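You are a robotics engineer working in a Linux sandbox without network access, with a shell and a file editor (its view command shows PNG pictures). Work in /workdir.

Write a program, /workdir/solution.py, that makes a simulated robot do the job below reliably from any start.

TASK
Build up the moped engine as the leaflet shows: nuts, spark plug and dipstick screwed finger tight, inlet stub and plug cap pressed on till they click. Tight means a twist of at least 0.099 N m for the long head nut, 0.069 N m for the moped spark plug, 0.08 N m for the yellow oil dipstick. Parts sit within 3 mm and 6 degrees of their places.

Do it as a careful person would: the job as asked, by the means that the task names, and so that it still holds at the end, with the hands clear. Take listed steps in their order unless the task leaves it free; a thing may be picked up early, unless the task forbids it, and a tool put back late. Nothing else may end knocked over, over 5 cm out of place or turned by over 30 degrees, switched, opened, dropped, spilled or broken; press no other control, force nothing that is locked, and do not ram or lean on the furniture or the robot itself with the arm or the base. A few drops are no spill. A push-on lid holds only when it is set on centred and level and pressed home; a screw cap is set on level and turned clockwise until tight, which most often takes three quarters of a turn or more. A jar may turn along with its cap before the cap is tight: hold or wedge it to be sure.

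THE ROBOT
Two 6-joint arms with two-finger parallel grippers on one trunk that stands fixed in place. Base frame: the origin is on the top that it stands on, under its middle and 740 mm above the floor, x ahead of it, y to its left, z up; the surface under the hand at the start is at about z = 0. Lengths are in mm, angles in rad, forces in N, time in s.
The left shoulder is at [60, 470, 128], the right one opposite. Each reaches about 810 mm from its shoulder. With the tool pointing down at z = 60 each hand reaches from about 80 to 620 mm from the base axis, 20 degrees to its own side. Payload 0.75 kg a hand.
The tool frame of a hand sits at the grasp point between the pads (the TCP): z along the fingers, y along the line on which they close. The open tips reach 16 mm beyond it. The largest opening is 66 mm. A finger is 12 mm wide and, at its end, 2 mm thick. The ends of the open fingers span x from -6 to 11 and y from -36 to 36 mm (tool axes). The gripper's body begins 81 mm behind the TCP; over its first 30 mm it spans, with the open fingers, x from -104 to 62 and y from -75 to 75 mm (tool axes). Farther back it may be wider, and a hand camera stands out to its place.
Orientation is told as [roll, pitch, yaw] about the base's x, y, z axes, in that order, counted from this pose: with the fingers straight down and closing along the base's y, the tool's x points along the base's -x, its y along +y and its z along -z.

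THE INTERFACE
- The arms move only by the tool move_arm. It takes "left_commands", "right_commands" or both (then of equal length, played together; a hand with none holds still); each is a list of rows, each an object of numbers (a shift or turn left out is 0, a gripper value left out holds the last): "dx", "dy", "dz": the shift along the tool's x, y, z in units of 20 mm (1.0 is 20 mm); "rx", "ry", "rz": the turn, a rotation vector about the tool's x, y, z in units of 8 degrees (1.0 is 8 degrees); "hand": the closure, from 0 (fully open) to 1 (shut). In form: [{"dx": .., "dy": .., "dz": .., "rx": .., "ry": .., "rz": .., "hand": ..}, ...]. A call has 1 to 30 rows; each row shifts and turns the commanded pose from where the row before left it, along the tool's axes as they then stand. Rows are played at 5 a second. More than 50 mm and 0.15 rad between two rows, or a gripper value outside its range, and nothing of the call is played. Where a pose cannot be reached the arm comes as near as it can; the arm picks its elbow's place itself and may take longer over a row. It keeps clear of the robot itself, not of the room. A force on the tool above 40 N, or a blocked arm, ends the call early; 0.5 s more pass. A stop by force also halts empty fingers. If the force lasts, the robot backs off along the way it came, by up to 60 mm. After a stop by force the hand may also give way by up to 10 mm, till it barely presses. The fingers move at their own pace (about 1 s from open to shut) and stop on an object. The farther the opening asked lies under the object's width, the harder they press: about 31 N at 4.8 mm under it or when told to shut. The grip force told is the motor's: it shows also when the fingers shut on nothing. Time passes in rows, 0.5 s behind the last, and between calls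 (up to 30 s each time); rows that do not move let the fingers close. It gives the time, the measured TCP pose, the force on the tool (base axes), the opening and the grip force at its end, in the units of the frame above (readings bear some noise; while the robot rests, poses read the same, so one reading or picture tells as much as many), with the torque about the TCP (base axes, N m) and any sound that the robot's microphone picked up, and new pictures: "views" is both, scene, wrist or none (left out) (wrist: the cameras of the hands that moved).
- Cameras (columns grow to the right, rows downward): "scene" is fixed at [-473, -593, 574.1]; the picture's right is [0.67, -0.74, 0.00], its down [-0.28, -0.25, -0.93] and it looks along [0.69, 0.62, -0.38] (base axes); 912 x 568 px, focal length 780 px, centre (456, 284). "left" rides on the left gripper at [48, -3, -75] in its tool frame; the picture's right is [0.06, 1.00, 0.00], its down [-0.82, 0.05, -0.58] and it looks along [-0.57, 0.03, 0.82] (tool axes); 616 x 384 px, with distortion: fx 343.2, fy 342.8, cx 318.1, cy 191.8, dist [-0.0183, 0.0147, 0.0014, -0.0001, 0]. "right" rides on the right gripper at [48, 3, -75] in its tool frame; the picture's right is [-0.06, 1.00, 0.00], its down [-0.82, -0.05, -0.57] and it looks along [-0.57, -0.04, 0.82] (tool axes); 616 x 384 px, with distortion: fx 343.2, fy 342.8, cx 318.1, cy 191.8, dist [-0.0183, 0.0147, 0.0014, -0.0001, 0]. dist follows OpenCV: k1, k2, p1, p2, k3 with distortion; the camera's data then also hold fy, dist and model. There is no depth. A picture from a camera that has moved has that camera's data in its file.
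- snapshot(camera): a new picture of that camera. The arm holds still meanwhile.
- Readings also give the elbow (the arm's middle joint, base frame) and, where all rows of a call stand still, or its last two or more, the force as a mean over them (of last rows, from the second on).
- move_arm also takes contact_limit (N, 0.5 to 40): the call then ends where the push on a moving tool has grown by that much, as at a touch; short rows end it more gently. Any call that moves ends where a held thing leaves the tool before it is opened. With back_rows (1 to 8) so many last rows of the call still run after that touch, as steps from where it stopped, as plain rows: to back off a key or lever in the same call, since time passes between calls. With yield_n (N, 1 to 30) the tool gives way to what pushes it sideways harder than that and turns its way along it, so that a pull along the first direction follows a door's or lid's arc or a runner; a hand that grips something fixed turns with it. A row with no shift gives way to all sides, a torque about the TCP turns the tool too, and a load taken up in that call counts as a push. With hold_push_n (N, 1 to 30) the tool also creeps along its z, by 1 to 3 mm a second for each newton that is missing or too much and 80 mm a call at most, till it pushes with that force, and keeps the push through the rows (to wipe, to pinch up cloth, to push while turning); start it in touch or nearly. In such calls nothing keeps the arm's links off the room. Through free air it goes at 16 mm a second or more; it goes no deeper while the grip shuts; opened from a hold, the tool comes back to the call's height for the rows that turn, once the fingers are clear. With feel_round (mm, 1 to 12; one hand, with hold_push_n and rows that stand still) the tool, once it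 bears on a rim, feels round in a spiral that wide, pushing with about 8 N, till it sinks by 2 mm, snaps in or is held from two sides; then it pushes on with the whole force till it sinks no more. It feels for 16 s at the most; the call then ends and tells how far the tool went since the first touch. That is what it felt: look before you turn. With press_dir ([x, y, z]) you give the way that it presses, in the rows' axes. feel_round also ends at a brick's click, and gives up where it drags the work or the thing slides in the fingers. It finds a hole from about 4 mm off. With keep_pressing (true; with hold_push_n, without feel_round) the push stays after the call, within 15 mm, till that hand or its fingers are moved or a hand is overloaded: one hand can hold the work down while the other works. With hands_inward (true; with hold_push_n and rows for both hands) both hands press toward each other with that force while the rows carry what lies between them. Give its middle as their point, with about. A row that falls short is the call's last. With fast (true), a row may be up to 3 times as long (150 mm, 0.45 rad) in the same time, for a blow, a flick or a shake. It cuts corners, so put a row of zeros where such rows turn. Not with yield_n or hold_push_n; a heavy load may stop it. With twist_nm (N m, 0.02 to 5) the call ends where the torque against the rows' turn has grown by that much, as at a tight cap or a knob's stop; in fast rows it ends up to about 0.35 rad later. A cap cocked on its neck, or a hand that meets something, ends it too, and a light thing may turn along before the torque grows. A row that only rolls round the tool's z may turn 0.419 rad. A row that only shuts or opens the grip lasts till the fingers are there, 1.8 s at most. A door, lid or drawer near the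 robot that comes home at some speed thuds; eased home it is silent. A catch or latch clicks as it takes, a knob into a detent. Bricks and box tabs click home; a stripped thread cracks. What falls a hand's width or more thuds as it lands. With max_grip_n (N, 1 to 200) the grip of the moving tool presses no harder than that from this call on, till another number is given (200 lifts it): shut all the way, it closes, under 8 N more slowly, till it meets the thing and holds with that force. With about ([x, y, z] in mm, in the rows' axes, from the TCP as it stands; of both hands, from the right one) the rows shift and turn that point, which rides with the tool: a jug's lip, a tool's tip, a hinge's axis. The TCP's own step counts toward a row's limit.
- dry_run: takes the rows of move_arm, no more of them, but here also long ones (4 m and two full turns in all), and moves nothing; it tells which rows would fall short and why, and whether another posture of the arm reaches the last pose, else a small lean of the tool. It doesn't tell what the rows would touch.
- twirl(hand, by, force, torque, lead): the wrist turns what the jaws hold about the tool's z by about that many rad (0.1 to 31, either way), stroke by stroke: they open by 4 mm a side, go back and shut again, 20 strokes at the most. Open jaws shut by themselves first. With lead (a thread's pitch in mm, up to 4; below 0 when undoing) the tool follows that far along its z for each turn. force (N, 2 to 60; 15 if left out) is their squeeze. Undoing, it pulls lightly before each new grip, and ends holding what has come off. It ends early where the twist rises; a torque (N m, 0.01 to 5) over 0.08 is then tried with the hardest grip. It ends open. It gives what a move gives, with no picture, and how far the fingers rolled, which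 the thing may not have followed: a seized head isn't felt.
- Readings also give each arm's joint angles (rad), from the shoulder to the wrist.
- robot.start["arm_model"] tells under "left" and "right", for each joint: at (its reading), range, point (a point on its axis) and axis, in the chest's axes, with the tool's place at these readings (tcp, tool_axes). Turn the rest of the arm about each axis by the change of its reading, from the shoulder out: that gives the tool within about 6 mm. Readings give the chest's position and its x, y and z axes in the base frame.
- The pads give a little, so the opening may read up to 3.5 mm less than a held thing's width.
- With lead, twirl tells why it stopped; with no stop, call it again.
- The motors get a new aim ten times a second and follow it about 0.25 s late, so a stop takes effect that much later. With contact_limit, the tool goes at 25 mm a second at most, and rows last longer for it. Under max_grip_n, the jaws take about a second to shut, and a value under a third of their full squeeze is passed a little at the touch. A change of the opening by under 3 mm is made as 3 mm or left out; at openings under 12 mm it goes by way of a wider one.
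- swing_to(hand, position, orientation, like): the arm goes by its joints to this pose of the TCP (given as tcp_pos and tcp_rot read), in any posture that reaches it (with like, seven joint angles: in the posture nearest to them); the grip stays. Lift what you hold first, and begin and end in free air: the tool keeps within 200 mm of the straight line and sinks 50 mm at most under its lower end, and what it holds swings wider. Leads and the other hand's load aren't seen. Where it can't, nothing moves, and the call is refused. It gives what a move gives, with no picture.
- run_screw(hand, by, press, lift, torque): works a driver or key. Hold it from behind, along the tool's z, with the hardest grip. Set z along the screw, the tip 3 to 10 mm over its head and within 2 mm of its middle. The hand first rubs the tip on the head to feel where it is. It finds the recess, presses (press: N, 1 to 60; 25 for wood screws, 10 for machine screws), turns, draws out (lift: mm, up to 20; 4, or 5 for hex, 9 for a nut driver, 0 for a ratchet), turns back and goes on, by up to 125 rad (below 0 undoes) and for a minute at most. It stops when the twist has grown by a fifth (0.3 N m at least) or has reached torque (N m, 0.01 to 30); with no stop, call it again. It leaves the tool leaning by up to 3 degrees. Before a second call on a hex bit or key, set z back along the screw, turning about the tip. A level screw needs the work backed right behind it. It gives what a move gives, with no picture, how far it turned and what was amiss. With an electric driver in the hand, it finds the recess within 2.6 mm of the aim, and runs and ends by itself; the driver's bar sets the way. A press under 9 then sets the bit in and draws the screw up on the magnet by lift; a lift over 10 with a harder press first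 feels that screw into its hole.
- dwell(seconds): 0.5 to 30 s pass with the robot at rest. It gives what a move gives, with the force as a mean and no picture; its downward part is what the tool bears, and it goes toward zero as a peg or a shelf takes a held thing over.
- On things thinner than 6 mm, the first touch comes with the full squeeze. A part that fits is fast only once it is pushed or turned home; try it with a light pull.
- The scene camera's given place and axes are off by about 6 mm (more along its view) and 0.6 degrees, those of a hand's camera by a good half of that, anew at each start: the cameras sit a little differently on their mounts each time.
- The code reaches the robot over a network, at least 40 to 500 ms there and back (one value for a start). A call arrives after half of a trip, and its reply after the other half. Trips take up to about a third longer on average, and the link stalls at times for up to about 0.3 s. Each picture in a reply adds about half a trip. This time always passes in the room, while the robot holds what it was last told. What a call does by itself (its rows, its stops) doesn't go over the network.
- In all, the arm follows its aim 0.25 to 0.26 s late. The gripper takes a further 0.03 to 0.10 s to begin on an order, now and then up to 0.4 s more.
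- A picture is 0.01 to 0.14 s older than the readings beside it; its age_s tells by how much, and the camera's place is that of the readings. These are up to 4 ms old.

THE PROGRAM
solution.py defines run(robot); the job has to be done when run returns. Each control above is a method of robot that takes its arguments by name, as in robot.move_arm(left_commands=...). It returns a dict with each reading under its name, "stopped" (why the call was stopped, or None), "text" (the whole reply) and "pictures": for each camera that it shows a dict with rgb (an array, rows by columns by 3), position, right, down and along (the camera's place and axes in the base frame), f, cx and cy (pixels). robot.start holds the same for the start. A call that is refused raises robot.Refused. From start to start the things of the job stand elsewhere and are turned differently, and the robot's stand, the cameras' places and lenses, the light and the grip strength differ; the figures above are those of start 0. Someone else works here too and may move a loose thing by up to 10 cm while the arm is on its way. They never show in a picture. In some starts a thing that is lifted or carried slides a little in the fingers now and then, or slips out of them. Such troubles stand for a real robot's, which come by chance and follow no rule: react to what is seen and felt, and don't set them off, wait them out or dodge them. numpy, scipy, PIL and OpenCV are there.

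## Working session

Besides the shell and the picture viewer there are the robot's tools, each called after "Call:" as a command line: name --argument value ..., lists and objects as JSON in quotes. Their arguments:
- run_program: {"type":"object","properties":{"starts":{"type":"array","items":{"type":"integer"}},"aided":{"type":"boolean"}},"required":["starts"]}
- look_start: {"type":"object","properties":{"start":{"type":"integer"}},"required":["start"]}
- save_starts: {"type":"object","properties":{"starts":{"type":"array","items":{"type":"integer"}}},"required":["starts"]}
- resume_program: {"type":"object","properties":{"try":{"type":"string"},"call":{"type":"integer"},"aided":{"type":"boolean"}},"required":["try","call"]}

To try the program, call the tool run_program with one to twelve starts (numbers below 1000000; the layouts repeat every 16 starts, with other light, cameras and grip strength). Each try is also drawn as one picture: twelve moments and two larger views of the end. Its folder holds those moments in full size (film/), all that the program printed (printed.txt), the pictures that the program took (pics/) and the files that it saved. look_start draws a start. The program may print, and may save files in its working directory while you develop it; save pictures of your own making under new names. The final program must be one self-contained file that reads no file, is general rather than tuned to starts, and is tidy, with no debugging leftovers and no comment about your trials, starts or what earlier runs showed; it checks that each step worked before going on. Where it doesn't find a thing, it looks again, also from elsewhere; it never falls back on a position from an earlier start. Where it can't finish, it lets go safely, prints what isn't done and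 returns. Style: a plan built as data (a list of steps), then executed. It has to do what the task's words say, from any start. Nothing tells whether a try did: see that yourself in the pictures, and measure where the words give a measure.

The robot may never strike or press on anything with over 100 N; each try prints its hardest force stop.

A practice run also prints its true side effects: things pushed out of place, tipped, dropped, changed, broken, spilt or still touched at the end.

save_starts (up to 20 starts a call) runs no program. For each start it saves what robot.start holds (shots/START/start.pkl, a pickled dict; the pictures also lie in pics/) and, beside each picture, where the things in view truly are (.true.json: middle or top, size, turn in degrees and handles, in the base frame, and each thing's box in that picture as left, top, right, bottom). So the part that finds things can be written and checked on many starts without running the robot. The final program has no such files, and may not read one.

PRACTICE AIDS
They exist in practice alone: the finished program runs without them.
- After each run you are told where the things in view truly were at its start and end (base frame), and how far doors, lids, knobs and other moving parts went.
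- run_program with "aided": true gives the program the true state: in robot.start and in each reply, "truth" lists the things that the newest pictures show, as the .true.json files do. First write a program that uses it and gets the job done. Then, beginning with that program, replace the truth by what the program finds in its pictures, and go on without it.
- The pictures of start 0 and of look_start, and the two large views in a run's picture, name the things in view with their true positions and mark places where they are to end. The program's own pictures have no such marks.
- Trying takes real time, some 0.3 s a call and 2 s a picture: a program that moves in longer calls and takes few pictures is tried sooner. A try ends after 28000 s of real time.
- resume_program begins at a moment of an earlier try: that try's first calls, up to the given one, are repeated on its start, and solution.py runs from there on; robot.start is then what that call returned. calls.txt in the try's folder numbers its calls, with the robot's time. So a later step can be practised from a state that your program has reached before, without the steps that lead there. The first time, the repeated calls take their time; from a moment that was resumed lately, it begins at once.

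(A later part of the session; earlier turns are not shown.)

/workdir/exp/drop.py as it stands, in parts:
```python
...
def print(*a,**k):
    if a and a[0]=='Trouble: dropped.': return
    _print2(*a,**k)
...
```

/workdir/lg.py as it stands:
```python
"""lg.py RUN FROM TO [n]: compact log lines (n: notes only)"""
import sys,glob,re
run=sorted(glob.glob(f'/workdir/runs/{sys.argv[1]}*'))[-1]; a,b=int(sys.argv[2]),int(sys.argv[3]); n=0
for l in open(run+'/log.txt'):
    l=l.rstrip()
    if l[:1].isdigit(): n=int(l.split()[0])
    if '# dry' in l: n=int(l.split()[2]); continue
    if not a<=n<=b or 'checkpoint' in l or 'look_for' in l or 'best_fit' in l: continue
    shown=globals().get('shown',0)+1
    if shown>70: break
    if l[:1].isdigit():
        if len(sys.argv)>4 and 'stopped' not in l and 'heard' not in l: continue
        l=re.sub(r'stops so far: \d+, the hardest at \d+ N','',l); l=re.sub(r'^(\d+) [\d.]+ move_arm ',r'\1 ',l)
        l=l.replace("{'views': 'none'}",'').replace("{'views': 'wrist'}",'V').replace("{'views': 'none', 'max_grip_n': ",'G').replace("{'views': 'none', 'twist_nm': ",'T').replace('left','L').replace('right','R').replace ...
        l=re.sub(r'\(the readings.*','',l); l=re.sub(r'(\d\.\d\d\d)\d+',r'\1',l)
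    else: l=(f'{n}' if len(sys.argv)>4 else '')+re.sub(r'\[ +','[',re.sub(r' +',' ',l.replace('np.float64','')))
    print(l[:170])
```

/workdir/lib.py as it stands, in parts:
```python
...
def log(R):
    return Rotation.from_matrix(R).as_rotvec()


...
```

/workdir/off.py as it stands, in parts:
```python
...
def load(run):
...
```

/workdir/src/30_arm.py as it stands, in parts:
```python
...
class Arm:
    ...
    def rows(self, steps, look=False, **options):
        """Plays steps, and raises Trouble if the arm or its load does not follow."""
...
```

```bash
cd /workdir && for a in "042_start47 372 383" "042_start47 418 456" "042_start40 655 672" "042_start40 705 716" "042_start40 765 785" "042_start40 1083 1093"; do echo == $a; python3 lg.py $a | cut -c1-170 | grep -v "# dry\|# bring\|# Trou\|# sight"; done
```

```text
== 042_start47 372 383
372 L 20 V [404.8 465.0 68.4] [1.2 0.6 0.5] [-0.01 0.01 -0.06] 65.8 0.0
373 L 3  [406.4 463.9 52.5] [0.7 1.4 1.2] [0.03 0.06 -0.1] 65.8 0.0
374 L 2  [404.7 463.9 51.3] [1.1 0.2 1.5] [-0.01 0.0 -0.02] 65.8 0.0
375 L 3  [406.1 463.7 38.7] [0.5 -0.5 1.6] [0.01 0.07 0.01] 65.8 0.1
376 L 2 G200} [405.8 464.3 38.5] [0.4 0.0 3.0] [-0.07 -0.09 0.07] 60.9 33.2
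377 L 7 V [406.1 464.6 70.1] [-0.8 0.2 -2.3] [-0.01 -0.06 -0.03] 60.9 32.6
 # held moved [-0.1 0.1 0.7] [0.1 -0.6 -0.1] off plan [1.2 0.1 1.5] [0.1 -0.3 -0.1] q0.58
379 L 18 V [383.5 153.3 241.3] [-3.6 3.5 -3.6] [-0.02 -0.01 0.04] 60.9 32.8
381 L 10 V [219.8 154.5 240.4] [0.4 -0.1 0.8] [0.01 0.03 0.02] 0.0 24.7 stopped in row 10 (L hand): the held thing L the tool; the commanded pose is now the measured one 
382 791.7 swing_to L 0 {'hand': 'L' 'like': [1.133 0.002 0.0 1.529 -0.056 1.644 -0.452]} [219.4 155.7 240.4] [-1.6 2.2 -1.3] [0.01 0.0 0.0] 0.0 24.9
383 L 2 G200} [219.7 155.3 240.9] [-0.9 2.1 -1.6] [-0.06 -0.02 0.01] 10.0 0.1
 # pick copper head gasket [214. 152. 229.] None 0.0s
== 042_start47 418 456
418 L 20 V [246.6 340.6 42.0] [1.6 -2.1 0.7] [0.04 0.02 0.0] 66.0 0.0
419 L 4  [248.6 340.7 25.3] [0.7 0.2 1.4] [0.03 0.04 -0.01] 66.0 0.1
420 L 3  [246.0 341.0 16.3] [0.5 -1.0 0.6] [0.01 0.05 -0.07] 66.0 0.0
421 L 2  [246.1 341.1 15.9] [-3.9 1.1 8.3] [-0.28 0.24 0.03] 66.0 0.1
422 L 2  [246.4 340.8 15.9] [-7.4 4.5 18.8] [-0.54 0.37 -0.11] 66.0 0.1
423 L 2 G18} [248.9 338.8 15.6] [-2.0 1.0 12.2] [0.15 0.07 0.02] 61.0 15.4
424 L 7 V [248.4 340.4 47.3] [-0.5 0.6 -1.6] [-0.02 -0.03 0.02] 61.0 15.4
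 # held moved [-3. 0.1 0.4] [-0.2 -0.5 -3.1] off plan [-0.8 0.1 3.4] [-0.2 -0.3 -3.1] q0.62
426 L 23 V [383.3 152.1 240.2] [-3.2 3.5 -2.3] [0.0 -0.01 0.07] 61.0 15.9
428 L 10 V [313.0 156.7 244.6] [-0.5 1.0 0.6] [0.04 -0.01 -0.01] 16.0 0.0 stopped in row 3 (L hand): the held thing L the tool; the commanded pose is now the measured one
429 928.8 swing_to L 0 {'hand': 'L' 'like': [0.916 0.185 0.0 1.279 -0.051 1.726 -0.719]} [311.8 157.0 244.7] [0.4 -0.1 0.9] [-0.02 -0.03 0.02] 0.0 25.8
430 L 2 G200} [312.3 156.9 244.6] [0.9 -0.7 0.8] [0.0 0.04 0.04] 10.0 0.1
432 L 9 V [306.3 183.1 258.4] [1.9 -2.8 2.4] [0.07 -0.01 0.03] 10.0 0.1
434 L 24 V [280.1 166.4 263.8] [0.4 0.4 0.9] [-0.04 -0.02 -0.04] 10.0 0.1
 # sits False [0. 0. 0.] True
436 L 12 V [235.7 183.1 269.1] [-1.9 2.8 -2.3] [0.05 -0.03 0.04] 10.0 0.1
438 L 28 V [436.5 231.5 147.0] [1.4 -0.2 1.6] [0.03 0.04 0.05] 10.0 0.0
440 L 30  [326.3 181.2 271.3] [1.9 -1.8 -0.7] [-0.06 0.0 -0.04] 10.0 0.1
441 L 24 V [243.1 139.1 333.4] [0.6 1.3 -1.7] [0.04 0.02 -0.04] 10.0 0.2
443 L 21  [264.0 409.4 290.3] [-0.5 -0.2 1.7] [0.01 -0.02 0.03] 10.0 0.0
445 R 22 V [335.5 -33.6 284.2] [-2.5 -4.9 -2.8] [-0.01 0.0 -0.08] 24.1 0.0
447 R 19  [271.5 -393.5 289.7] [1.6 0.8 0.9] [0.0 -0.02 0.04] 24.1 0.0
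449 L 14 V [397.3 165.1 156.2] [-3.2 2.7 -1.2] [-0.01 -0.01 0.0] 10.0 0.1
451 L 30  [409.6 167.8 94.7] [0.7 -0.9 1.6] [0.07 0.01 0.01] 10.0 0.2
452 L 6 V [410.3 167.9 92.0] [1.5 -0.5 1.9] [0.03 0.04 0.07] 10.0 0.0
454 L 19 V [385.8 213.5 141.5] [3.4 -2.1 0.5] [-0.02 0.05 -0.05] 10.0 0.1
 # pick copper head gasket [390. 149. 7.] ((-16.4), 'left', 'z', 1, 'd', 7, 'open', 19, 'tilt', 5) 0.7s
456 L 15 V [403.8 176.7 96.3] [0.7 -0.7 1.1] [0.05 0.04 0.02] 10.0 0.0
== 042_start40 655 672
655 L 19  [276.3 401.9 288.9] [-1.9 0.8 -1.8] [0.0 -0.01 0.03] 24.8 0.1
 # witness [168, 169] sees [0.1 -0.2 -0.1] [-1.1 -0. -0.1] off plan [0.8 0. 0. ] [0.8 0.3 -0.1] q0.72
656 L 2 G200} [276.7 401.8 289.0] [-1.2 -0.6 -2.5] [-0.01 -0.06 0.06] 24.8 0.1
658 L 23 V [196.7 -103.5 232.0] [-1.3 5.4 -1.1] [-0.03 -0.03 0.02] 24.8 0.1
659 L 3  [203.4 -111.2 218.1] [-1.2 5.9 -1.8] [0.05 0.03 0.04] 24.8 0.0
660 L 2  [203.9 -114.7 219.1] [-0.9 5.6 -1.9] [-0.04 -0.01 0.01] 24.8 0.1
661 L 2  [203.1 -112.6 217.7] [0.1 3.5 -0.7] [-0.06 -0.03 0.05] 24.8 0.0
662 L 3  [208.0 -118.5 207.4] [-1.4 2.1 0.6] [0.06 -0.01 -0.04] 24.8 0.0
663 L 2 G200} [207.1 -119.3 207.2] [-1.4 -1.0 1.8] [0.08 -0.03 -0.09] 12.1 33.1
664 R 2 G200} [224.0 -135.4 183.9] [-1.6 -0.6 -0.9] [0.03 -0.02 -0.05] 24.8 0.1
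665 R 5  [249.7 -169.8 207.4] [0.1 1.4 -1.3] [0.04 -0.04 -0.04] 24.8 0.2
667 R 18  [267.3 -403.0 292.9] [-0.3 1.7 -1.7] [0.02 -0.07 0.03] 24.8 0.0
668 snapshot {'camera': 'L'}
 # held moved [0.4 0.1 -0.2] [0.1 0.1 0.4] off plan [0.9 0.1 0.5] [0.1 0.1 0.4] q0.66
670 L 16 V [269.5 -2.8 256.5] [-1.8 4.6 -2.2] [0.0 -0.02 -0.03] 0.0 25.8 stopped in row 9 (L hand): the held thing L the tool; the commanded pose is now the measured one 
671 1549.4 swing_to L 0 {'hand': 'L' 'like': [1.208 0.421 0.0 0.913 -0.138 1.564 -0.358]} [272.6 -1.8 259.3] [-1.1 2.3 -2.2] [-0.05 -0.04 0.0] 0.0 25.7
672 L 2 G200} [272.4 -1.7 259.8] [-1.8 2.8 -2.3] [-0.03 0.05 0.03] 10.0 0.0
 # pick head nut [276. 3. 243.] None 0.0s
== 042_start40 705 716
705 L 18 V [314.0 90.3 279.3] [2.3 -4.1 1.4] [-0.04 0.02 0.04] 10.0 0.0
 # pick head nut [330. 99. 213.] ((-11.1), 'left', 'z', 13.5, 'd', 4, 'open', 39, 'tilt', 12) 0.4s
706 L 2 G200} [314.7 90.9 279.4] [2.8 -3.9 1.9] [-0.01 0.01 0.05] 39.0 0.1
708 L 25 V [333.0 101.3 254.7] [0.8 -1.9 0.5] [0.0 -0.06 -0.05] 39.0 0.1
709 L 3  [332.5 98.9 237.3] [3.6 -3.7 1.4] [0.02 0.06 0.02] 39.0 0.1
710 L 2  [332.5 97.4 235.3] [2.5 -2.8 1.4] [-0.01 0.06 0.02] 39.0 0.0
711 L 2  [331.3 96.9 236.1] [1.7 -3.2 -0.1] [0.01 -0.02 0.05] 39.0 0.1
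712 L 3  [330.3 93.6 221.8] [-0.2 0.4 0.6] [0.05 -0.02 -0.03] 39.0 0.0
713 L 2 G200} [327.0 92.7 221.1] [-1.6 1.9 4.1] [0.04 0.09 -0.05] 27.6 33.1
714 L 7 V [327.9 95.8 250.0] [-0.9 2.1 -0.6] [0.01 0.0 -0.06] 0.0 26.3 stopped in row 5 (L hand): the held thing L the tool; the commanded pose is now the measured one st
715 1680.2 swing_to L 0 {'hand': 'L' 'like': [0.911 0.246 0.0 1.185 0.089 1.55 -0.644]} [327.7 95.7 250.1] [-1.7 0.7 -1.2] [-0.01 -0.06 0.02] 0.0 26.1
716 L 2 G200} [326.9 96.4 250.7] [-1.4 2.5 -1.8] [0.03 -0.05 0.05] 10.0 0.1
== 042_start40 765 785
765 R 22 V [289.3 -163.7 264.0] [2.2 2.5 2.6] [-0.08 -0.03 0.06] 24.8 0.0
767 R 19  [268.1 -401.5 290.5] [1.5 1.1 0.6] [0.04 -0.01 0.05] 24.8 0.0
769 L 23 V [370.0 257.4 191.0] [-1.7 1.2 0.2] [0.04 0.02 -0.05] 10.0 0.1
771 L 20  [276.1 404.9 290.4] [0.1 -0.5 -2.0] [0.01 -0.02 0.06] 10.0 0.1
773 R 22 V [352.0 -179.4 214.4] [-1.6 -2.9 -0.8] [0.0 -0.05 -0.04] 24.8 0.0
775 R 28 V [273.9 -89.3 217.6] [0.9 -0.9 1.0] [-0.02 -0.05 -0.03] 24.8 0.1
777 R 30  [398.5 -277.6 190.3] [2.0 0.8 0.6] [-0.04 0.03 0.03] 24.8 0.0
778 R 2 V [398.5 -277.7 190.2] [2.5 0.6 0.5] [-0.07 0.05 0.04] 24.8 0.1
780 R 18 V [72.4 -85.5 79.0] [-0.8 -4.1 0.7] [-0.05 0.01 0.06] 24.8 0.0
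782 R 23 V [80.3 -70.0 81.2] [-1.3 -3.6 0.1] [0.04 -0.07 -0.02] 24.8 0.0
784 R 11 V [52.5 -82.3 81.8] [-0.6 3.8 0.1] [-0.04 0.04 -0.03] 24.8 0.1
== 042_start40 1083 1093
1083 R 3  [277.0 -233.5 43.9] [-0.1 0.2 1.5] [-0.06 0.04 -0.06] 24.5 0.0
1084 R 2  [277.7 -236.9 43.7] [1.0 2.0 -0.7] [0.07 -0.04 -0.03] 24.5 0.0
1085 R 2  [278.7 -239.3 46.6] [2.5 3.5 0.4] [0.02 0.04 0.0] 24.5 0.0
1086 R 2  [276.1 -237.6 46.4] [1.7 2.2 -1.1] [0.01 0.0 -0.04] 24.5 0.0
1087 R 3  [276.3 -234.0 28.3] [1.2 0.1 2.1] [-0.07 0.05 0.05] 24.5 0.1
1088 R 2 G200} [276.4 -235.0 28.1] [0.1 -1.0 6.7] [-0.06 0.09 0.05] 13.6 32.9
1089 R 7 V [276.6 -232.7 60.0] [0.3 0.2 -2.1] [0.0 -0.03 -0.01] 13.5 33.4
 # held moved [0.3 0.3 -0.4] [11.2 -0.2 0.2] off plan [-1.4 0.3 -2.4] [11.2 -0. 0.2] q0.77
1091 R 30  [243.0 -176.7 107.7] [0.4 -0.1 -1.9] [0.03 0.03 -0.02] 0.0 23.0 stopped in row 13 (R hand): the held thing L the tool; the commanded pose is now the measured o
1092 2560.3 swing_to R 0 {'hand': 'R' 'like': [1.133 -0.04 0.0 2.054 -0.248 1.014 0.396]} [245.0 -179.1 108.3] [0.4 -0.4 -1.2] [0.08 0.03 -0.05] 0.0 22.5
1093 R 2 G200} [245.6 -179.0 109.1] [0.3 0.9 -1.3] [-0.03 0.02 -0.06] 10.0 0.1
 # pick head nut [237. -187. 97.] None 0.0s
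```

```bash
cd /workdir && cat > an80.py <<'E'
import pickle,glob,sys,numpy as np
for run in sorted(glob.glob('runs/03[89]*')+glob.glob('runs/04[12]*')):
    f=open(run+'/log.pkl','rb'); held=None
    while True:
        try: n,name,kw,r=pickle.load(f)
        except EOFError: break
        if name!='move_arm': continue
        h='left' if 'left_commands' in kw else 'right'; rows=kw[h+'_commands']; w=r[h+'_gripper_width']; z=r[h+'_tcp_pos'][2]
        if held and held[0]==h:
            if 'left the tool' in r['text'] or w<50: print(run[5:],*held[1:],'LOST at',n,'z',z,'w',w); held=None
            elif rows[-1]['hand']<1: print(run[5:],*held[1:],'released',n,'z',z); held=None
        elif 'max_grip_n' in kw and rows[-1]['hand']==1 and 55<w<63 and z<26:
            held=(h,n,'F',kw['max_grip_n'],'w',w,'z',z,'fz',r[h+'_ft_force'][2])
E
python3 an80.py
```

```text
038_start17 511 F 200 w 60.7 z 22.2 fz 6.2 released 514 z 210.9
038_start17 539 F 200 w 60.7 z 19.9 fz 7.1 released 553 z 191.3
038_start19 526 F 200 w 60.8 z 20.9 fz 6.7 released 539 z 141.3
038_start19 620 F 200 w 60.8 z 16.1 fz 16.9 released 621 z 48.1
038_start19 643 F 200 w 60.8 z 16.2 fz 14.5 released 656 z 191.1
038_start21 581 F 200 w 61.0 z 16.1 fz 9.9 released 582 z 48.9
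038_start21 604 F 200 w 60.8 z 16.2 fz 12.5 released 616 z 191.0
038_start22 408 F 200 w 61.0 z 17.0 fz 11.5 released 411 z 172.5
038_start22 435 F 200 w 61.0 z 17.9 fz 10.4 released 448 z 139.5
038_start22 572 F 200 w 61.0 z 16.2 fz 26.5 released 575 z 143.8
038_start22 599 F 200 w 61.0 z 16.2 fz 24.7 LOST at 606 z 263.5 w 0.0
039_start25 636 F 200 w 60.9 z 21.6 fz 12.6 released 649 z 140.0
039_start26 514 F 200 w 60.9 z 17.3 fz 8.7 released 528 z 191.2
039_start27 306 F 18 w 61.2 z 16.8 fz 5.7 released 318 z 145.4
039_start29 300 F 18 w 61.2 z 17.0 fz 12.2 LOST at 301 z 43.4 w 45.2
039_start29 327 F 18 w 61.2 z 16.7 fz 10.4 LOST at 328 z 46.6 w 43.2
039_start29 356 F 18 w 61.2 z 16.7 fz 10.1 LOST at 361 z 242.1 w 22.0
039_start29 396 F 200 w 60.6 z 23.0 fz 6.7 LOST at 601 z 83.7 w 0.0
039_start30 446 F 18 w 61.0 z 15.8 fz 9.8 released 462 z 140.8
039_start30 543 F 200 w 60.8 z 18.5 fz 8.6 released 549 z 39.5
042_start47 423 F 18 w 61.0 z 15.6 fz 12.2 LOST at 428 z 244.6 w 16.0
```

```bash
cd /workdir && ls && wc -l src/* && cat src/85_mount.py
```

```text
KEEP
__pycache__
an1.py
an10.py
an11.py
an12.py
an13.py
an14.py
an15.py
an16.py
an17.py
an18.py
an19.py
an2.py
an20.py
an21.py
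an22.py
an23.py
an24.py
an25.py
an26.py
an27.py
an3.py
an30.py
an31.py
an32.py
an33.py
an34.py
an35.py
an36.py
an37.py
an38.py
an39.py
an4.py
an40.py
an41.py
an42.py
an43.py
an44.py
an45.py
an46.py
an47.py
an48.py
an5.py
an50.py
an51.py
an52.py
an53.py
an54.py
an55.py
an6.py
an60.py
an61.py
an62.py
an63.py
an64.py
an65.py
an66.py
an67.py
an68.py
an69.py
an7.py
an70.py
an71.py
an72.py
an73.py
an74.py
an75.py
an76.py
an77.py
an78.py
an79.py
an8.py
an80.py
an9.py
build.py
dbg.py
dev.py
dv.py
ed1.py
ed10.py
ed2.py
ed3.py
ed4.py
ed5.py
ed6.py
ed7.py
ed8.py
ed9.py
ed_tmp.py
exp
lg.py
lib.py
mont.py
off.py
pics
pv.py
rec.py
runs
sfm.py
shots
show.py
solution.py
src
src_bak_ctx10
src_bak_ctx11
src_bak_ctx12
src_bak_ctx13
src_bak_ctx14
src_bak_ctx8
src_bak_ctx9
st.py
start0
sub.py
   146 src/10_geom.py
   103 src/15_shape.py
   176 src/20_view.py
   314 src/30_arm.py
    86 src/40_calib.py
    89 src/50_parts.py
   237 src/55_find.py
   124 src/60_room.py
   123 src/65_grips.py
    30 src/68_plan.py
   122 src/70_choice.py
   214 src/75_bench.py
   235 src/80_hands.py
   220 src/85_mount.py
    82 src/90_run.py
  2301 total


# ---------------------------------------------------------------- mounting

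WRIST_FRICTION = 0.04
HARD_DOWN = 0.25


def guide_of(bench, step):
    return next(thing for thing in bench.things if thing.kind is step.guide and thing.mounted)


def line_up(bench, arm, step):
    """Looks at the step's guide with the part in hand, and gives the part's seat."""
    bench.retire(arm.other)
    found = best_seat(arm, step, bench.engine, arm.held, min(arm.width + 10, WIDEST), bench.space(arm))
    if found is None:
        park(bench, arm)
        raise Trouble(f"the {step.kind.name} cannot be brought to its seat")
    seat, guide = found[1], guide_of(bench, step)
    mouth = apply(inv(guide.T) @ seat, Z * step.entry)
    shape = guide.kind.shape.around(mouth, 30 if step.kind.small else 75)
    hover = seat @ shift(z=step.entry) @ inv(arm.held)
    asides = [(-12, 0), (15, 40), (15, -40)] if step.kind.small else [(0, 0), (0, 85), (0, -85), (40, 0)]
    poses = [shift(z=height) @ hover @ turn(Z, roll * DEG) @ shift(x, y)
             for height in (16, 30, 45) for roll in (0, 35, -35, 70, -70) for x, y in asides]
    views = bench.look_from(arm, poses, shape, guide.T, guide, 3 if step.kind.small else 2,
                            mouth + circle(9, 2, n=12) if step.kind.small else None)
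    T = fit(shape, guide.T, views, (1.5, 1.5, 1, 0.004, 0.004, 0.015), 6.0, bench.screens(arm, guide, arm.load), pivot=mouth)[0]
    return T @ inv(guide.T) @ seat


def height_over(seat, arm):
    return apply(inv(seat), arm.load.T[:3, 3])[2]


def sunk(step, part):
    """How far the whole underside of the part lies below the mouth of its guide."""
    corners = step.kind.shape.corners
    return step.entry - apply(inv(part.seat) @ part.T, corners[corners[:, 2] < 0.5])[:, 2].max()


def enter(bench, arm, step, seat):
    """Brings the part onto its guide; where it bears on the rim, it is led round in circles until it sinks."""
    def tool(height, aside=0.0):
        return seat @ pose(Z * (step.entry + height) + aside) @ inv(arm.held)

    def check(closely=False):
        check_hold(bench, arm, closely)
        if step.kind.small and askew(arm, 5, (22 if step.kind.flat else 10) * DEG):
            raise Trouble(f"the {step.kind.name} sits askew in the fingers")

    part = arm.load
    come_down(bench, arm, tool(HOVER))
    check(closely=step.kind.small and not step.kind.flat)
    part.seat, part.fitter, part.fast, arm.heard, held = seat, arm, False, "", arm.held
    arm.go(tool(4))
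    arm.settle(tool(4))
    for radius in (0, 1.5, 3):
        angles = np.radians(range(0, 420, 60)) if radius else []
        arm.go(*(tool(-8, radius * heading(a)) for a in angles), tool(-8), pace=1 if radius else 0.6, free=False, look=True)
        check()
        part.guided = sunk(step, part) > 3.3
        if part.guided:
            return
        if not step.kind.small and differs(arm, held, 4, 4 * DEG):
            break
    raise Trouble(f"the {step.kind.name} does not go in")


def take_again(bench, step, part):
    """Takes hold of a part that is on its guide but not home, and gives the arm."""
    space, final = Space(screens_of(bench.others(part))), final_grips(bench, step)
    part.seat = frame(part.seat[:3, 3], part.seat[:3, 2], part.T[:3, 0])
    rise = apply(inv(part.seat), part.T[:3, 3])[2]
    back = shift(z=-max(STANDOFF, step.entry - rise))
    options = [(comfort(arm, tool) + comfort(arm, tool @ back) + min(room, 4) / 2 + (arm is part.fitter), arm, grip, opening)
               for arm in final for grip in final[arm] for tool in [part.T @ grip.T]
               for room, opening in [widest_room(space, part.seat @ shift(z=step.drop + 2) @ grip.T, grip.width)]]
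    _, arm, grip, opening = max(options, key=lambda option: option[0])
    bench.retire(arm.other)
    arm.set_fingers(opening)
    bench.travel(arm, part.T @ grip.T @ back)
    part.guided = False
    arm.hold(part, grip, close_on(arm, part, part.T, grip))
    part.guided = True
    return arm


def lower(arm, step):
    arm.go(arm.load.seat @ shift(z=step.drop - 2.5) @ inv(arm.held), pace=0.6, free=False)


def leave(arm, step):
    """Lets go of the part on its guide, and draws the hand up and away."""
    arm.go(arm.tool, free=False)
    let_go(arm, back=max(STANDOFF, step.entry - step.drop), margin=4)


def clicked(arm):
    return "snap" in arm.heard or "click" in arm.heard


def press(arm, step, part):
    """Presses the part home, ever harder, and tells whether it clicked."""
    arm.set_fingers(0)
    for push in (8, 14, 20, 25, 30, 34, 38, 42):
        arm.go(part.seat @ inv(arm.held), push=-Z * push)
        if clicked(arm) or arm.wrench[2] > 31 or height_over(part.seat, arm) < -7:
            break
    arm.go(arm.tool, free=False)
    return clicked(arm)


def screw(arm, step, part):
    """Turns the part down stroke by stroke, and tells whether it got tight."""
    waist, corners, notch, seat = arm.grip.waist, step.kind.shape.corners, 2 * np.pi / step.kind.turns, part.seat
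    widest = 2 * norm(corners[corners[:, 2] > waist.z, :2], axis=1).max()
    height = np.clip(height_over(seat, arm), 0, step.drop + 1)

    def grip_anew(back, off=0.0):
        arm.go(arm.tool, free=False)
        arm.release()
        arm.set_fingers(widest + (20 if back else 9))
        if back:
            arm.roll(-back)
        arm.go(frame(apply(seat, Z * (max(height, 0) + waist.z + TIP)), -seat[:3, 2], arm.tool[:3, 0]) @ shift(-off))
        arm.set_fingers(0)
        if not waist.width - 5 < arm.width < widest + 4:
            raise Trouble(f"the {step.kind.name} is not between the fingers")

    def tighten():
        """Turns on in small steps, through the rising twist, until the part is hard down or the fingers slip."""
        twists = []
        for _ in range(2):
            grip_anew(notch * (arm.q[5] > 2.3), PAD)
            for _ in range(11):
                arm.roll(0.04, off=PAD)
                twists.append(arm.wrench[5] - WRIST_FRICTION)
                if twists[-1] > HARD_DOWN:
                    return True
            if np.mean(sorted(twists)[-4:]) < 0.8 * step.twist:
                return False
        return np.mean(sorted(twists)[-6:]) > 1.3 * step.twist

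    while height > -2.5 * step.pitch:
        angle = 2.85 - arm.q[5]
        advance = step.pitch * angle / (2 * np.pi)
        arm.go(arm.tool, push=-3 * Z)
        start = arm.q[5]
        stopped = arm.roll(angle, advance, twist_nm=0.8 * step.twist)["stopped"]
        height -= max(advance * (arm.q[5] - start) / angle, 0.3)
        if (stopped or arm.wrench[5] - WRIST_FRICTION > step.twist) and tighten():
            return True
        grip_anew((arm.q[5] + 2.85) // notch * notch)
    return False


FIXINGS = {"press": press, "screw": screw}


def sits(bench, step, part):
    """Looks at a part that was lowered to its seat, notes where it is, and tells whether it sits there."""
    kind, seat, arm = step.kind, part.seat, part.fitter
    part.T = seated = seat if step.fixing == "lay" else frame(seat[:3, 3], seat[:3, 2], part.T[:3, 0])
    part.lost, needed = False, CREDIBLE * (0.8 if part.guided else 1.5)
    views, screens = bench.inspect(arm, part), screens_of(bench.others(part))

    def look_for(starts, spread):
        return best_fit(kind, [fit(kind.shape, T, views, spread, 6.0, screens) for T in starts], views, screens)

    turns = np.arange(0, 2 * np.pi / kind.turns - 0.01, 0.35) if step.fixing == "screw" else [0]
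    T, merit = look_for((seated @ shift(z=z) @ turn(Z, spin) for z in (0, 3.5, 7) for spin in turns), (1.5, 1.5, 2, 0.04, 0.04, 0.2))
    off = apply(inv(seat), T[:3, 3]) / (1.7 if step.fixing == "press" and part.fast else 1)
    if merit > needed and norm(off[:2]) < 3 and off[2] < 2.8 and angle_between(T[:3, 2], seat[:3, 2]) < 5 * DEG:
        part.T = frame(T[:3, 3], seat[:3, 2], T[:3, 0])
        return True
    tilts = (0.22, 0.45) if kind.flat else (0.27,) * kind.small
    leans = [np.eye(4)] + [turn(heading(k * np.pi / 4), tilt) for k in range(8) for tilt in tilts]
    starts = [T] + [seated @ shift(z=z) @ lean for z in np.arange(4, step.entry + 5, 4) for lean in leans]
    T, merit = look_for(starts, (2, 2, 3, 0.15, 0.15, 0.3))
    part.T, part.lost = (T, False) if merit > max(needed, CREDIBLE) else (seated, True)
    return False


def on_guide(step, part):
    off = apply(inv(part.seat), part.T[:3, 3])
    return norm(off[:2]) < 4 and sunk(step, part) > 0 and angle_between(part.T[:3, 2], Z) < (30 if step.kind.flat else 10) * DEG


def check_mounted(bench, step, part):
    """Raises Trouble unless the part is on its seat and fast; notes where it is instead."""
    if not sits(bench, step, part):
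        if part.lost:
            bench.locate(part.fitter, part)
        part.guided, part.fast = on_guide(step, part), False
        if not part.guided:
            part.seat = None
        raise Trouble(f"the {step.kind.name} does not sit on its seat")
    part.guided = True
    if step.fixing in FIXINGS and not part.fast:
        raise Trouble(f"the {step.kind.name} is not fast")
    part.mounted = True


def mount(bench, step, part):
    """One go at getting the part onto its seat and fast."""
    if part.guided:
        arm = take_again(bench, step, part)
    else:
        arm = bring(bench, step, part)
        enter(bench, arm, step, line_up(bench, arm, step))
        if step.fixing in FIXINGS and askew(arm, 2.5, 3.5 * DEG):
            lower(arm, step)
            leave(arm, step)
            arm = take_again(bench, step, part)
    lower(arm, step)
    if step.fixing in FIXINGS:
        part.fast |= FIXINGS[step.fixing](arm, step, part)
    leave(arm, step)
```

```bash
cd /workdir && cat src/80_hands.py
```

```text
# --------------------------------------------------- taking and passing parts

def spins(kind):
    """Turns about its axis by which a part may have rolled in the fingers."""
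    return [turn(Z, spin * DEG) for spin in ((0, 20, -20) if kind.small and kind.turns else (0,))]


def hold_axes(arm):
    """In the tool's frame: the way across the load, the way that the fingers close, and the load's axis."""
    return frame(Z, Y, arm.grasped[:3, 2])[:3, [1, 2, 0]]


def differs(arm, held, distance, angle):
    """Tells whether the load sits off that pose in the fingers by more than this distance or tilt."""
    return norm(apply(arm.held, arm.grip.at) - apply(held, arm.grip.at)) > distance or \
        angle_between(arm.held[:3, 2], held[:3, 2]) > angle


def refit_held(arm, slide=0.4):
    """Finds from the arm's last picture how its load sits in the fingers, and tells how well that fits."""
    kind, views, pivot = arm.load.kind, [arm.view.in_hand()], pose(arm.grip.at)

    def refit(starts, *spread):
        spread += (0.2 if kind.small and kind.turns else 0.03,)
        return max((fit(kind.shape, T, views, spread, 5.0, axes=hold_axes(arm), pivot=arm.grip.at)[:2] for T in starts),
                   key=lambda result: result[1])

    T, quality = refit((arm.grasped @ spin for spin in spins(kind)), 1.5, 0.8, slide, 0.008, 0.012)
    if quality < max(0.85 * arm.match, 0.5):
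        if kind.small:
            slid, better = refit((shift(x) @ T for x in (0, -2.5, 2.5)), 1.5, 0.8, 1.2, 0.008, 0.03)
        else:
            turns = product(np.radians(range(-12, 13, 6)), np.radians(range(-8, 9, 4)))
            slid, better = refit((nudge(T @ pivot, np.r_[0, 0, 0, 0, angles]) @ inv(pivot) for angles in turns), 2, 0.8, 2, 0.02, 0.06)
        if better > quality + 0.08:
            arm.grasped, T, quality = slid, slid, better
    if kind.turns == 6:
        T = T @ turn(Z, -round(yaw_of(inv(arm.grasped) @ T) * 3 / np.pi) * np.pi / 3)
    arm.held, arm.load.T, arm.match = T, arm.tool @ T, quality
    return quality


def witness(bench, arm):
    """Has the other hand look at the load from the side, which shows if it has slid or tilted in the fingers."""
    part, helper, pivot, grasped = arm.load, arm.other, pose(arm.grip.at), arm.grasped
    poses, holder = [], Space(arm_shapes(arm), table=False)
    for yaw, pitch, distance in product(np.radians(range(0, 360, 20)), np.radians((-35, -20, 0)), (170, 220, 280, 350)):
        post = outlook(helper, part.middle, yaw, pitch, distance, (-0.8, 0, 1))
        side = unit(apply(post, helper.mount[:3, 3]) - part.middle)
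        if abs(side @ arm.tool[:3, 1]) > 0.45 and side @ unit(SHOULDER[helper.hand] - part.middle) > 0.15 \
                and holder.leeway(helper, post, carried(helper)) > 18:
            poses.append(post)
    views = bench.look_from(helper, poses, part.kind.shape, part.T, part)
    tool, spread = arm.tool, (2, 1.2, 2, 0.02, 0.1, 0.2 if part.kind.small and part.kind.turns else 0.02)
    screens = bench.screens(helper, part) + [(finger_shape(round(arm.width)), tool, 1.2)]

    def refit(x=0.0, z=0.0, tilt=0.0):
        start = tool @ nudge(arm.held @ pivot, np.array([x, 0, z, 0, tilt, 0])) @ inv(pivot)
        return fit(part.kind.shape, start, views, spread, 4.0, screens, tool[:3, :3] @ hold_axes(arm), arm.grip.at)

    if views:
        stayed = best_fit(part.kind, [refit()], views, screens)
        starts = product((-4, 0, 4), (-4, 0, 4), (-0.5, -0.25, 0, 0.25, 0.5))
        slid = best_fit(part.kind, [refit(*start) for start in starts], views, screens)
        T, merit = slid if slid[1] > stayed[1] + 0.05 else stayed
        if merit > CREDIBLE * (1.8 if part.kind is WASHER else 0.8) and differs(arm, inv(tool) @ T, 3.2, 3.5 * DEG):
            before, arm.grasped = arm.match, inv(tool) @ T
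            if refit_held(arm, slide=1.2) > before - 0.04:
                arm.grasped = arm.held
            else:
                arm.grasped = grasped
                refit_held(arm)
    bench.retire(helper)


def check_hold(bench, arm, closely=False):
    """Finds how the load sits in the fingers; the other hand helps where the arm's own picture leaves doubt."""
    before, grasped = arm.match, arm.grasped
    if refit_held(arm) < max(0.8 * before, 0.4) or closely or arm.load.kind.small and arm.grasped is not grasped:
        witness(bench, arm)


def askew(arm, distance, angle):
    return differs(arm, inv(arm.grip.T), distance, angle)


def close_on(arm, part, T, grip):
    """Goes in to a part at pose T, shuts the fingers on it, and gives its pose in the hand."""
    goal = T @ grip.T
    arm.go(goal @ shift(z=-grip.depth - 10))
    arm.settle(goal @ shift(z=-grip.depth - 10), 1.2)
    opening, on_table = arm.opening, apply(goal, Z * TIP)[2] < -1
    feeling = on_table and not part.kind.small
    for short in (4.5, 3, 1.5, 0) if feeling else (0,):
        arm.go(goal @ shift(z=-short), free=False)
        if arm.wrench[2] > 9:
            break
    if apply(inv(goal), arm.tool[:3, 3])[2] > -4 - 3 * part.kind.flat:
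        arm.set_fingers(0, 18 if feeling else HOLDS[part.kind].squeeze)
        if grip.waist.least < arm.width < grip.width + 2.5:
            pivot, planned = pose(grip.at), inv(grip.T)
            off = gap(planned @ pivot, inv(arm.tool) @ T @ pivot) * (1, 0, 1, 0, 1, 0)
            if on_table and part.kind.flat:
                off[2] = -HOLDS[part.kind].top.z
            return nudge(planned @ pivot, off) @ inv(pivot)
        arm.set_fingers(opening)
    arm.draw_back(goal, STANDOFF)
    raise Trouble(f"the fingers missed the {part.kind.name}")


def let_go(arm, back=STANDOFF, margin=5):
    """Opens the fingers a little and draws them off the load."""
    tool = arm.tool
    arm.release()
    arm.set_fingers(max(arm.width, arm.grip.width) + 2 * margin)
    arm.draw_back(tool, back)


def last_look(bench, arm, part, T, grip, spread):
    """Goes to where the hand sets in for a grip on a part at T, and gives the part's pose as seen from there."""
    bench.travel(arm, T @ grip.T @ shift(z=-STANDOFF), look=True)
    screens, held = bench.screens(arm, part), arm.other.load is part
    seen, quality, _ = max((fit(part.kind.shape, T @ spin, [arm.view], spread, 5.0, screens, T[:3, :3] if held else np.eye(3))
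                            for spin in spins(part.kind)[:3 if held else 1]), key=lambda result: result[1])
    if quality < CREDIBLE:
        raise Trouble(f"the {part.kind.name} is not where it was")
    return spun_like(part.kind, seen, T)


def take(bench, arm, part, grip, opening):
    """Picks up a loose part."""
    bench.retire(arm.other)
    arm.set_fingers(opening)
    part.misses.append((arm, part.T @ grip.T))
    part.T = at_rest(part.kind, last_look(bench, arm, part, part.T, grip, (1.5, 1.5, 0.5, 0.02, 0.02, 0.04)))
    on_engine = part.middle[2] > 90
    if part.kind.small or part.picked is None:
        part.picked = part.T
    arm.hold(part, grip, close_on(arm, part, part.T, grip))
    part.misses = []
    arm.go(shift(z=STANDOFF) @ arm.tool if on_engine else arm.tool @ shift(z=-STANDOFF), look=True, free=False)
    refit_held(arm)


def hand_over(bench, giver, T, end, grip):
    """Passes the giver's load, held up at pose T, to the other hand."""
    taker, part = giver.other, giver.load
    bench.travel(giver, T @ inv(giver.held), look=True)
    check_hold(bench, giver, closely=True)
    taker.set_fingers(grip.width + 12)
    seen = last_look(bench, taker, part, part.T @ end, grip, (1, 1, 1, 0.03, 0.03, 0.2))
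    held = close_on(taker, part, seen, grip)
    let_go(giver, back=50)
    taker.hold(part, grip, held)
    bench.retire(giver)
    taker.look()
    refit_held(taker)


def come_down(bench, arm, goal):
    """Takes the load to a pose close over something, from above, and has a picture taken there."""
    above = [T for T in (shift(z=z) @ goal for z in (16, 8)) if comfort(arm, T) > -2][:1]
    arm.go(*route(arm, (above or [goal])[0], bench.space(arm), carried(arm)), *[goal] * len(above), look=True)


def park(bench, arm):
    """Leaves a small load on the table where both arms can get at it, and a large one where it was first taken."""
    part, space = arm.load, bench.space(arm)
    if part.kind.small:
        upright = arm.grip.waist is HOLDS[part.kind].top and HOLDS[part.kind].stands
        spot = parking(arm, np.eye(4) if upright else part.picked, space)
    else:
        def suits(spot):
            tool = spot @ inv(arm.held)
            return comfort(arm, tool) + min(space.clearance(tool, hand_clouds(round(arm.width))), 4)

        spot = max((part.picked @ turn(Z, 2 * np.pi * k / part.kind.turns) for k in range(part.kind.turns)), key=suits)
    come_down(bench, arm, shift(z=12) @ spot @ inv(arm.held))
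    check_hold(bench, arm)
    arm.go(shift(z=-0.5) @ spot @ inv(arm.held), pace=0.6, free=False)
    let_go(arm)
    part.T = at_rest(part.kind, part.T)


def bare_space(bench):
    return Space(screens_of(thing for thing in bench.things if thing.mounted or thing.kind in (LEAFLET, STAND)))


def final_grips(bench, step):
    return {arm: mounting_grips(arm, step, bench.engine, bare_space(bench)) for arm in bench.arms.values()}


def pick_for(bench, part, final, shapes=()):
    """The best pick for a part among the other things and these further shapes, or None; at need the fingers may graze."""
    space, bare = Space([*screens_of(bench.others(part)), *shapes]), bare_space(bench)
    return None if part.lost else best_pick(part, final, space, bare, 0.3) or best_pick(part, final, space, bare, -1.3)


def choose_part(bench, step):
    """The loose part of the step's kind that is best to get at."""
    parts, final = [thing for thing in bench.things if thing.kind is step.kind and not thing.mounted], final_grips(bench, step)
    return parts[0] if len(parts) == 1 else max(parts, key=lambda part: (pick_for(bench, part, final) or [-np.inf])[0])


def fetch(bench, part, final):
    """Finds a loose part and picks it up; gives the arm that has it."""
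    pick = pick_for(bench, part, final)
    arm = pick[1] if pick else bench.nearest_arm(part.middle)
    bench.locate(arm, part)
    if part.kind is BARREL:
        bench.orient(arm, part)
    pick = pick_for(bench, part, final)
    if pick is None:
        raise Trouble(f"no hand can get at the {part.kind.name}")
    _, arm, grip, opening, part.T = pick
    take(bench, arm, part, grip, opening)
    return arm


def bring(bench, step, part):
    """Gets the part into a hand that can mount it, and gives that arm."""
    final = final_grips(bench, step)
    for _ in range(5):
        arm = next((arm for arm in bench.arms.values() if arm.load), None) or fetch(bench, part, final)
        if arm.load is part and arm.grip in final[arm]:
            return arm
        place = arm.load is part and arm.grip.waist in HOLDS[step.kind].low and \
            meeting(arm, arm.other, step.kind, arm.held, arm.grip.width, final[arm.other], Space(screens_of(bench.others(part))))
        if place:
            hand_over(bench, arm, *place)
        else:
            park(bench, arm)
    raise Trouble(f"the {step.kind.name} does not get into the right hand")
```

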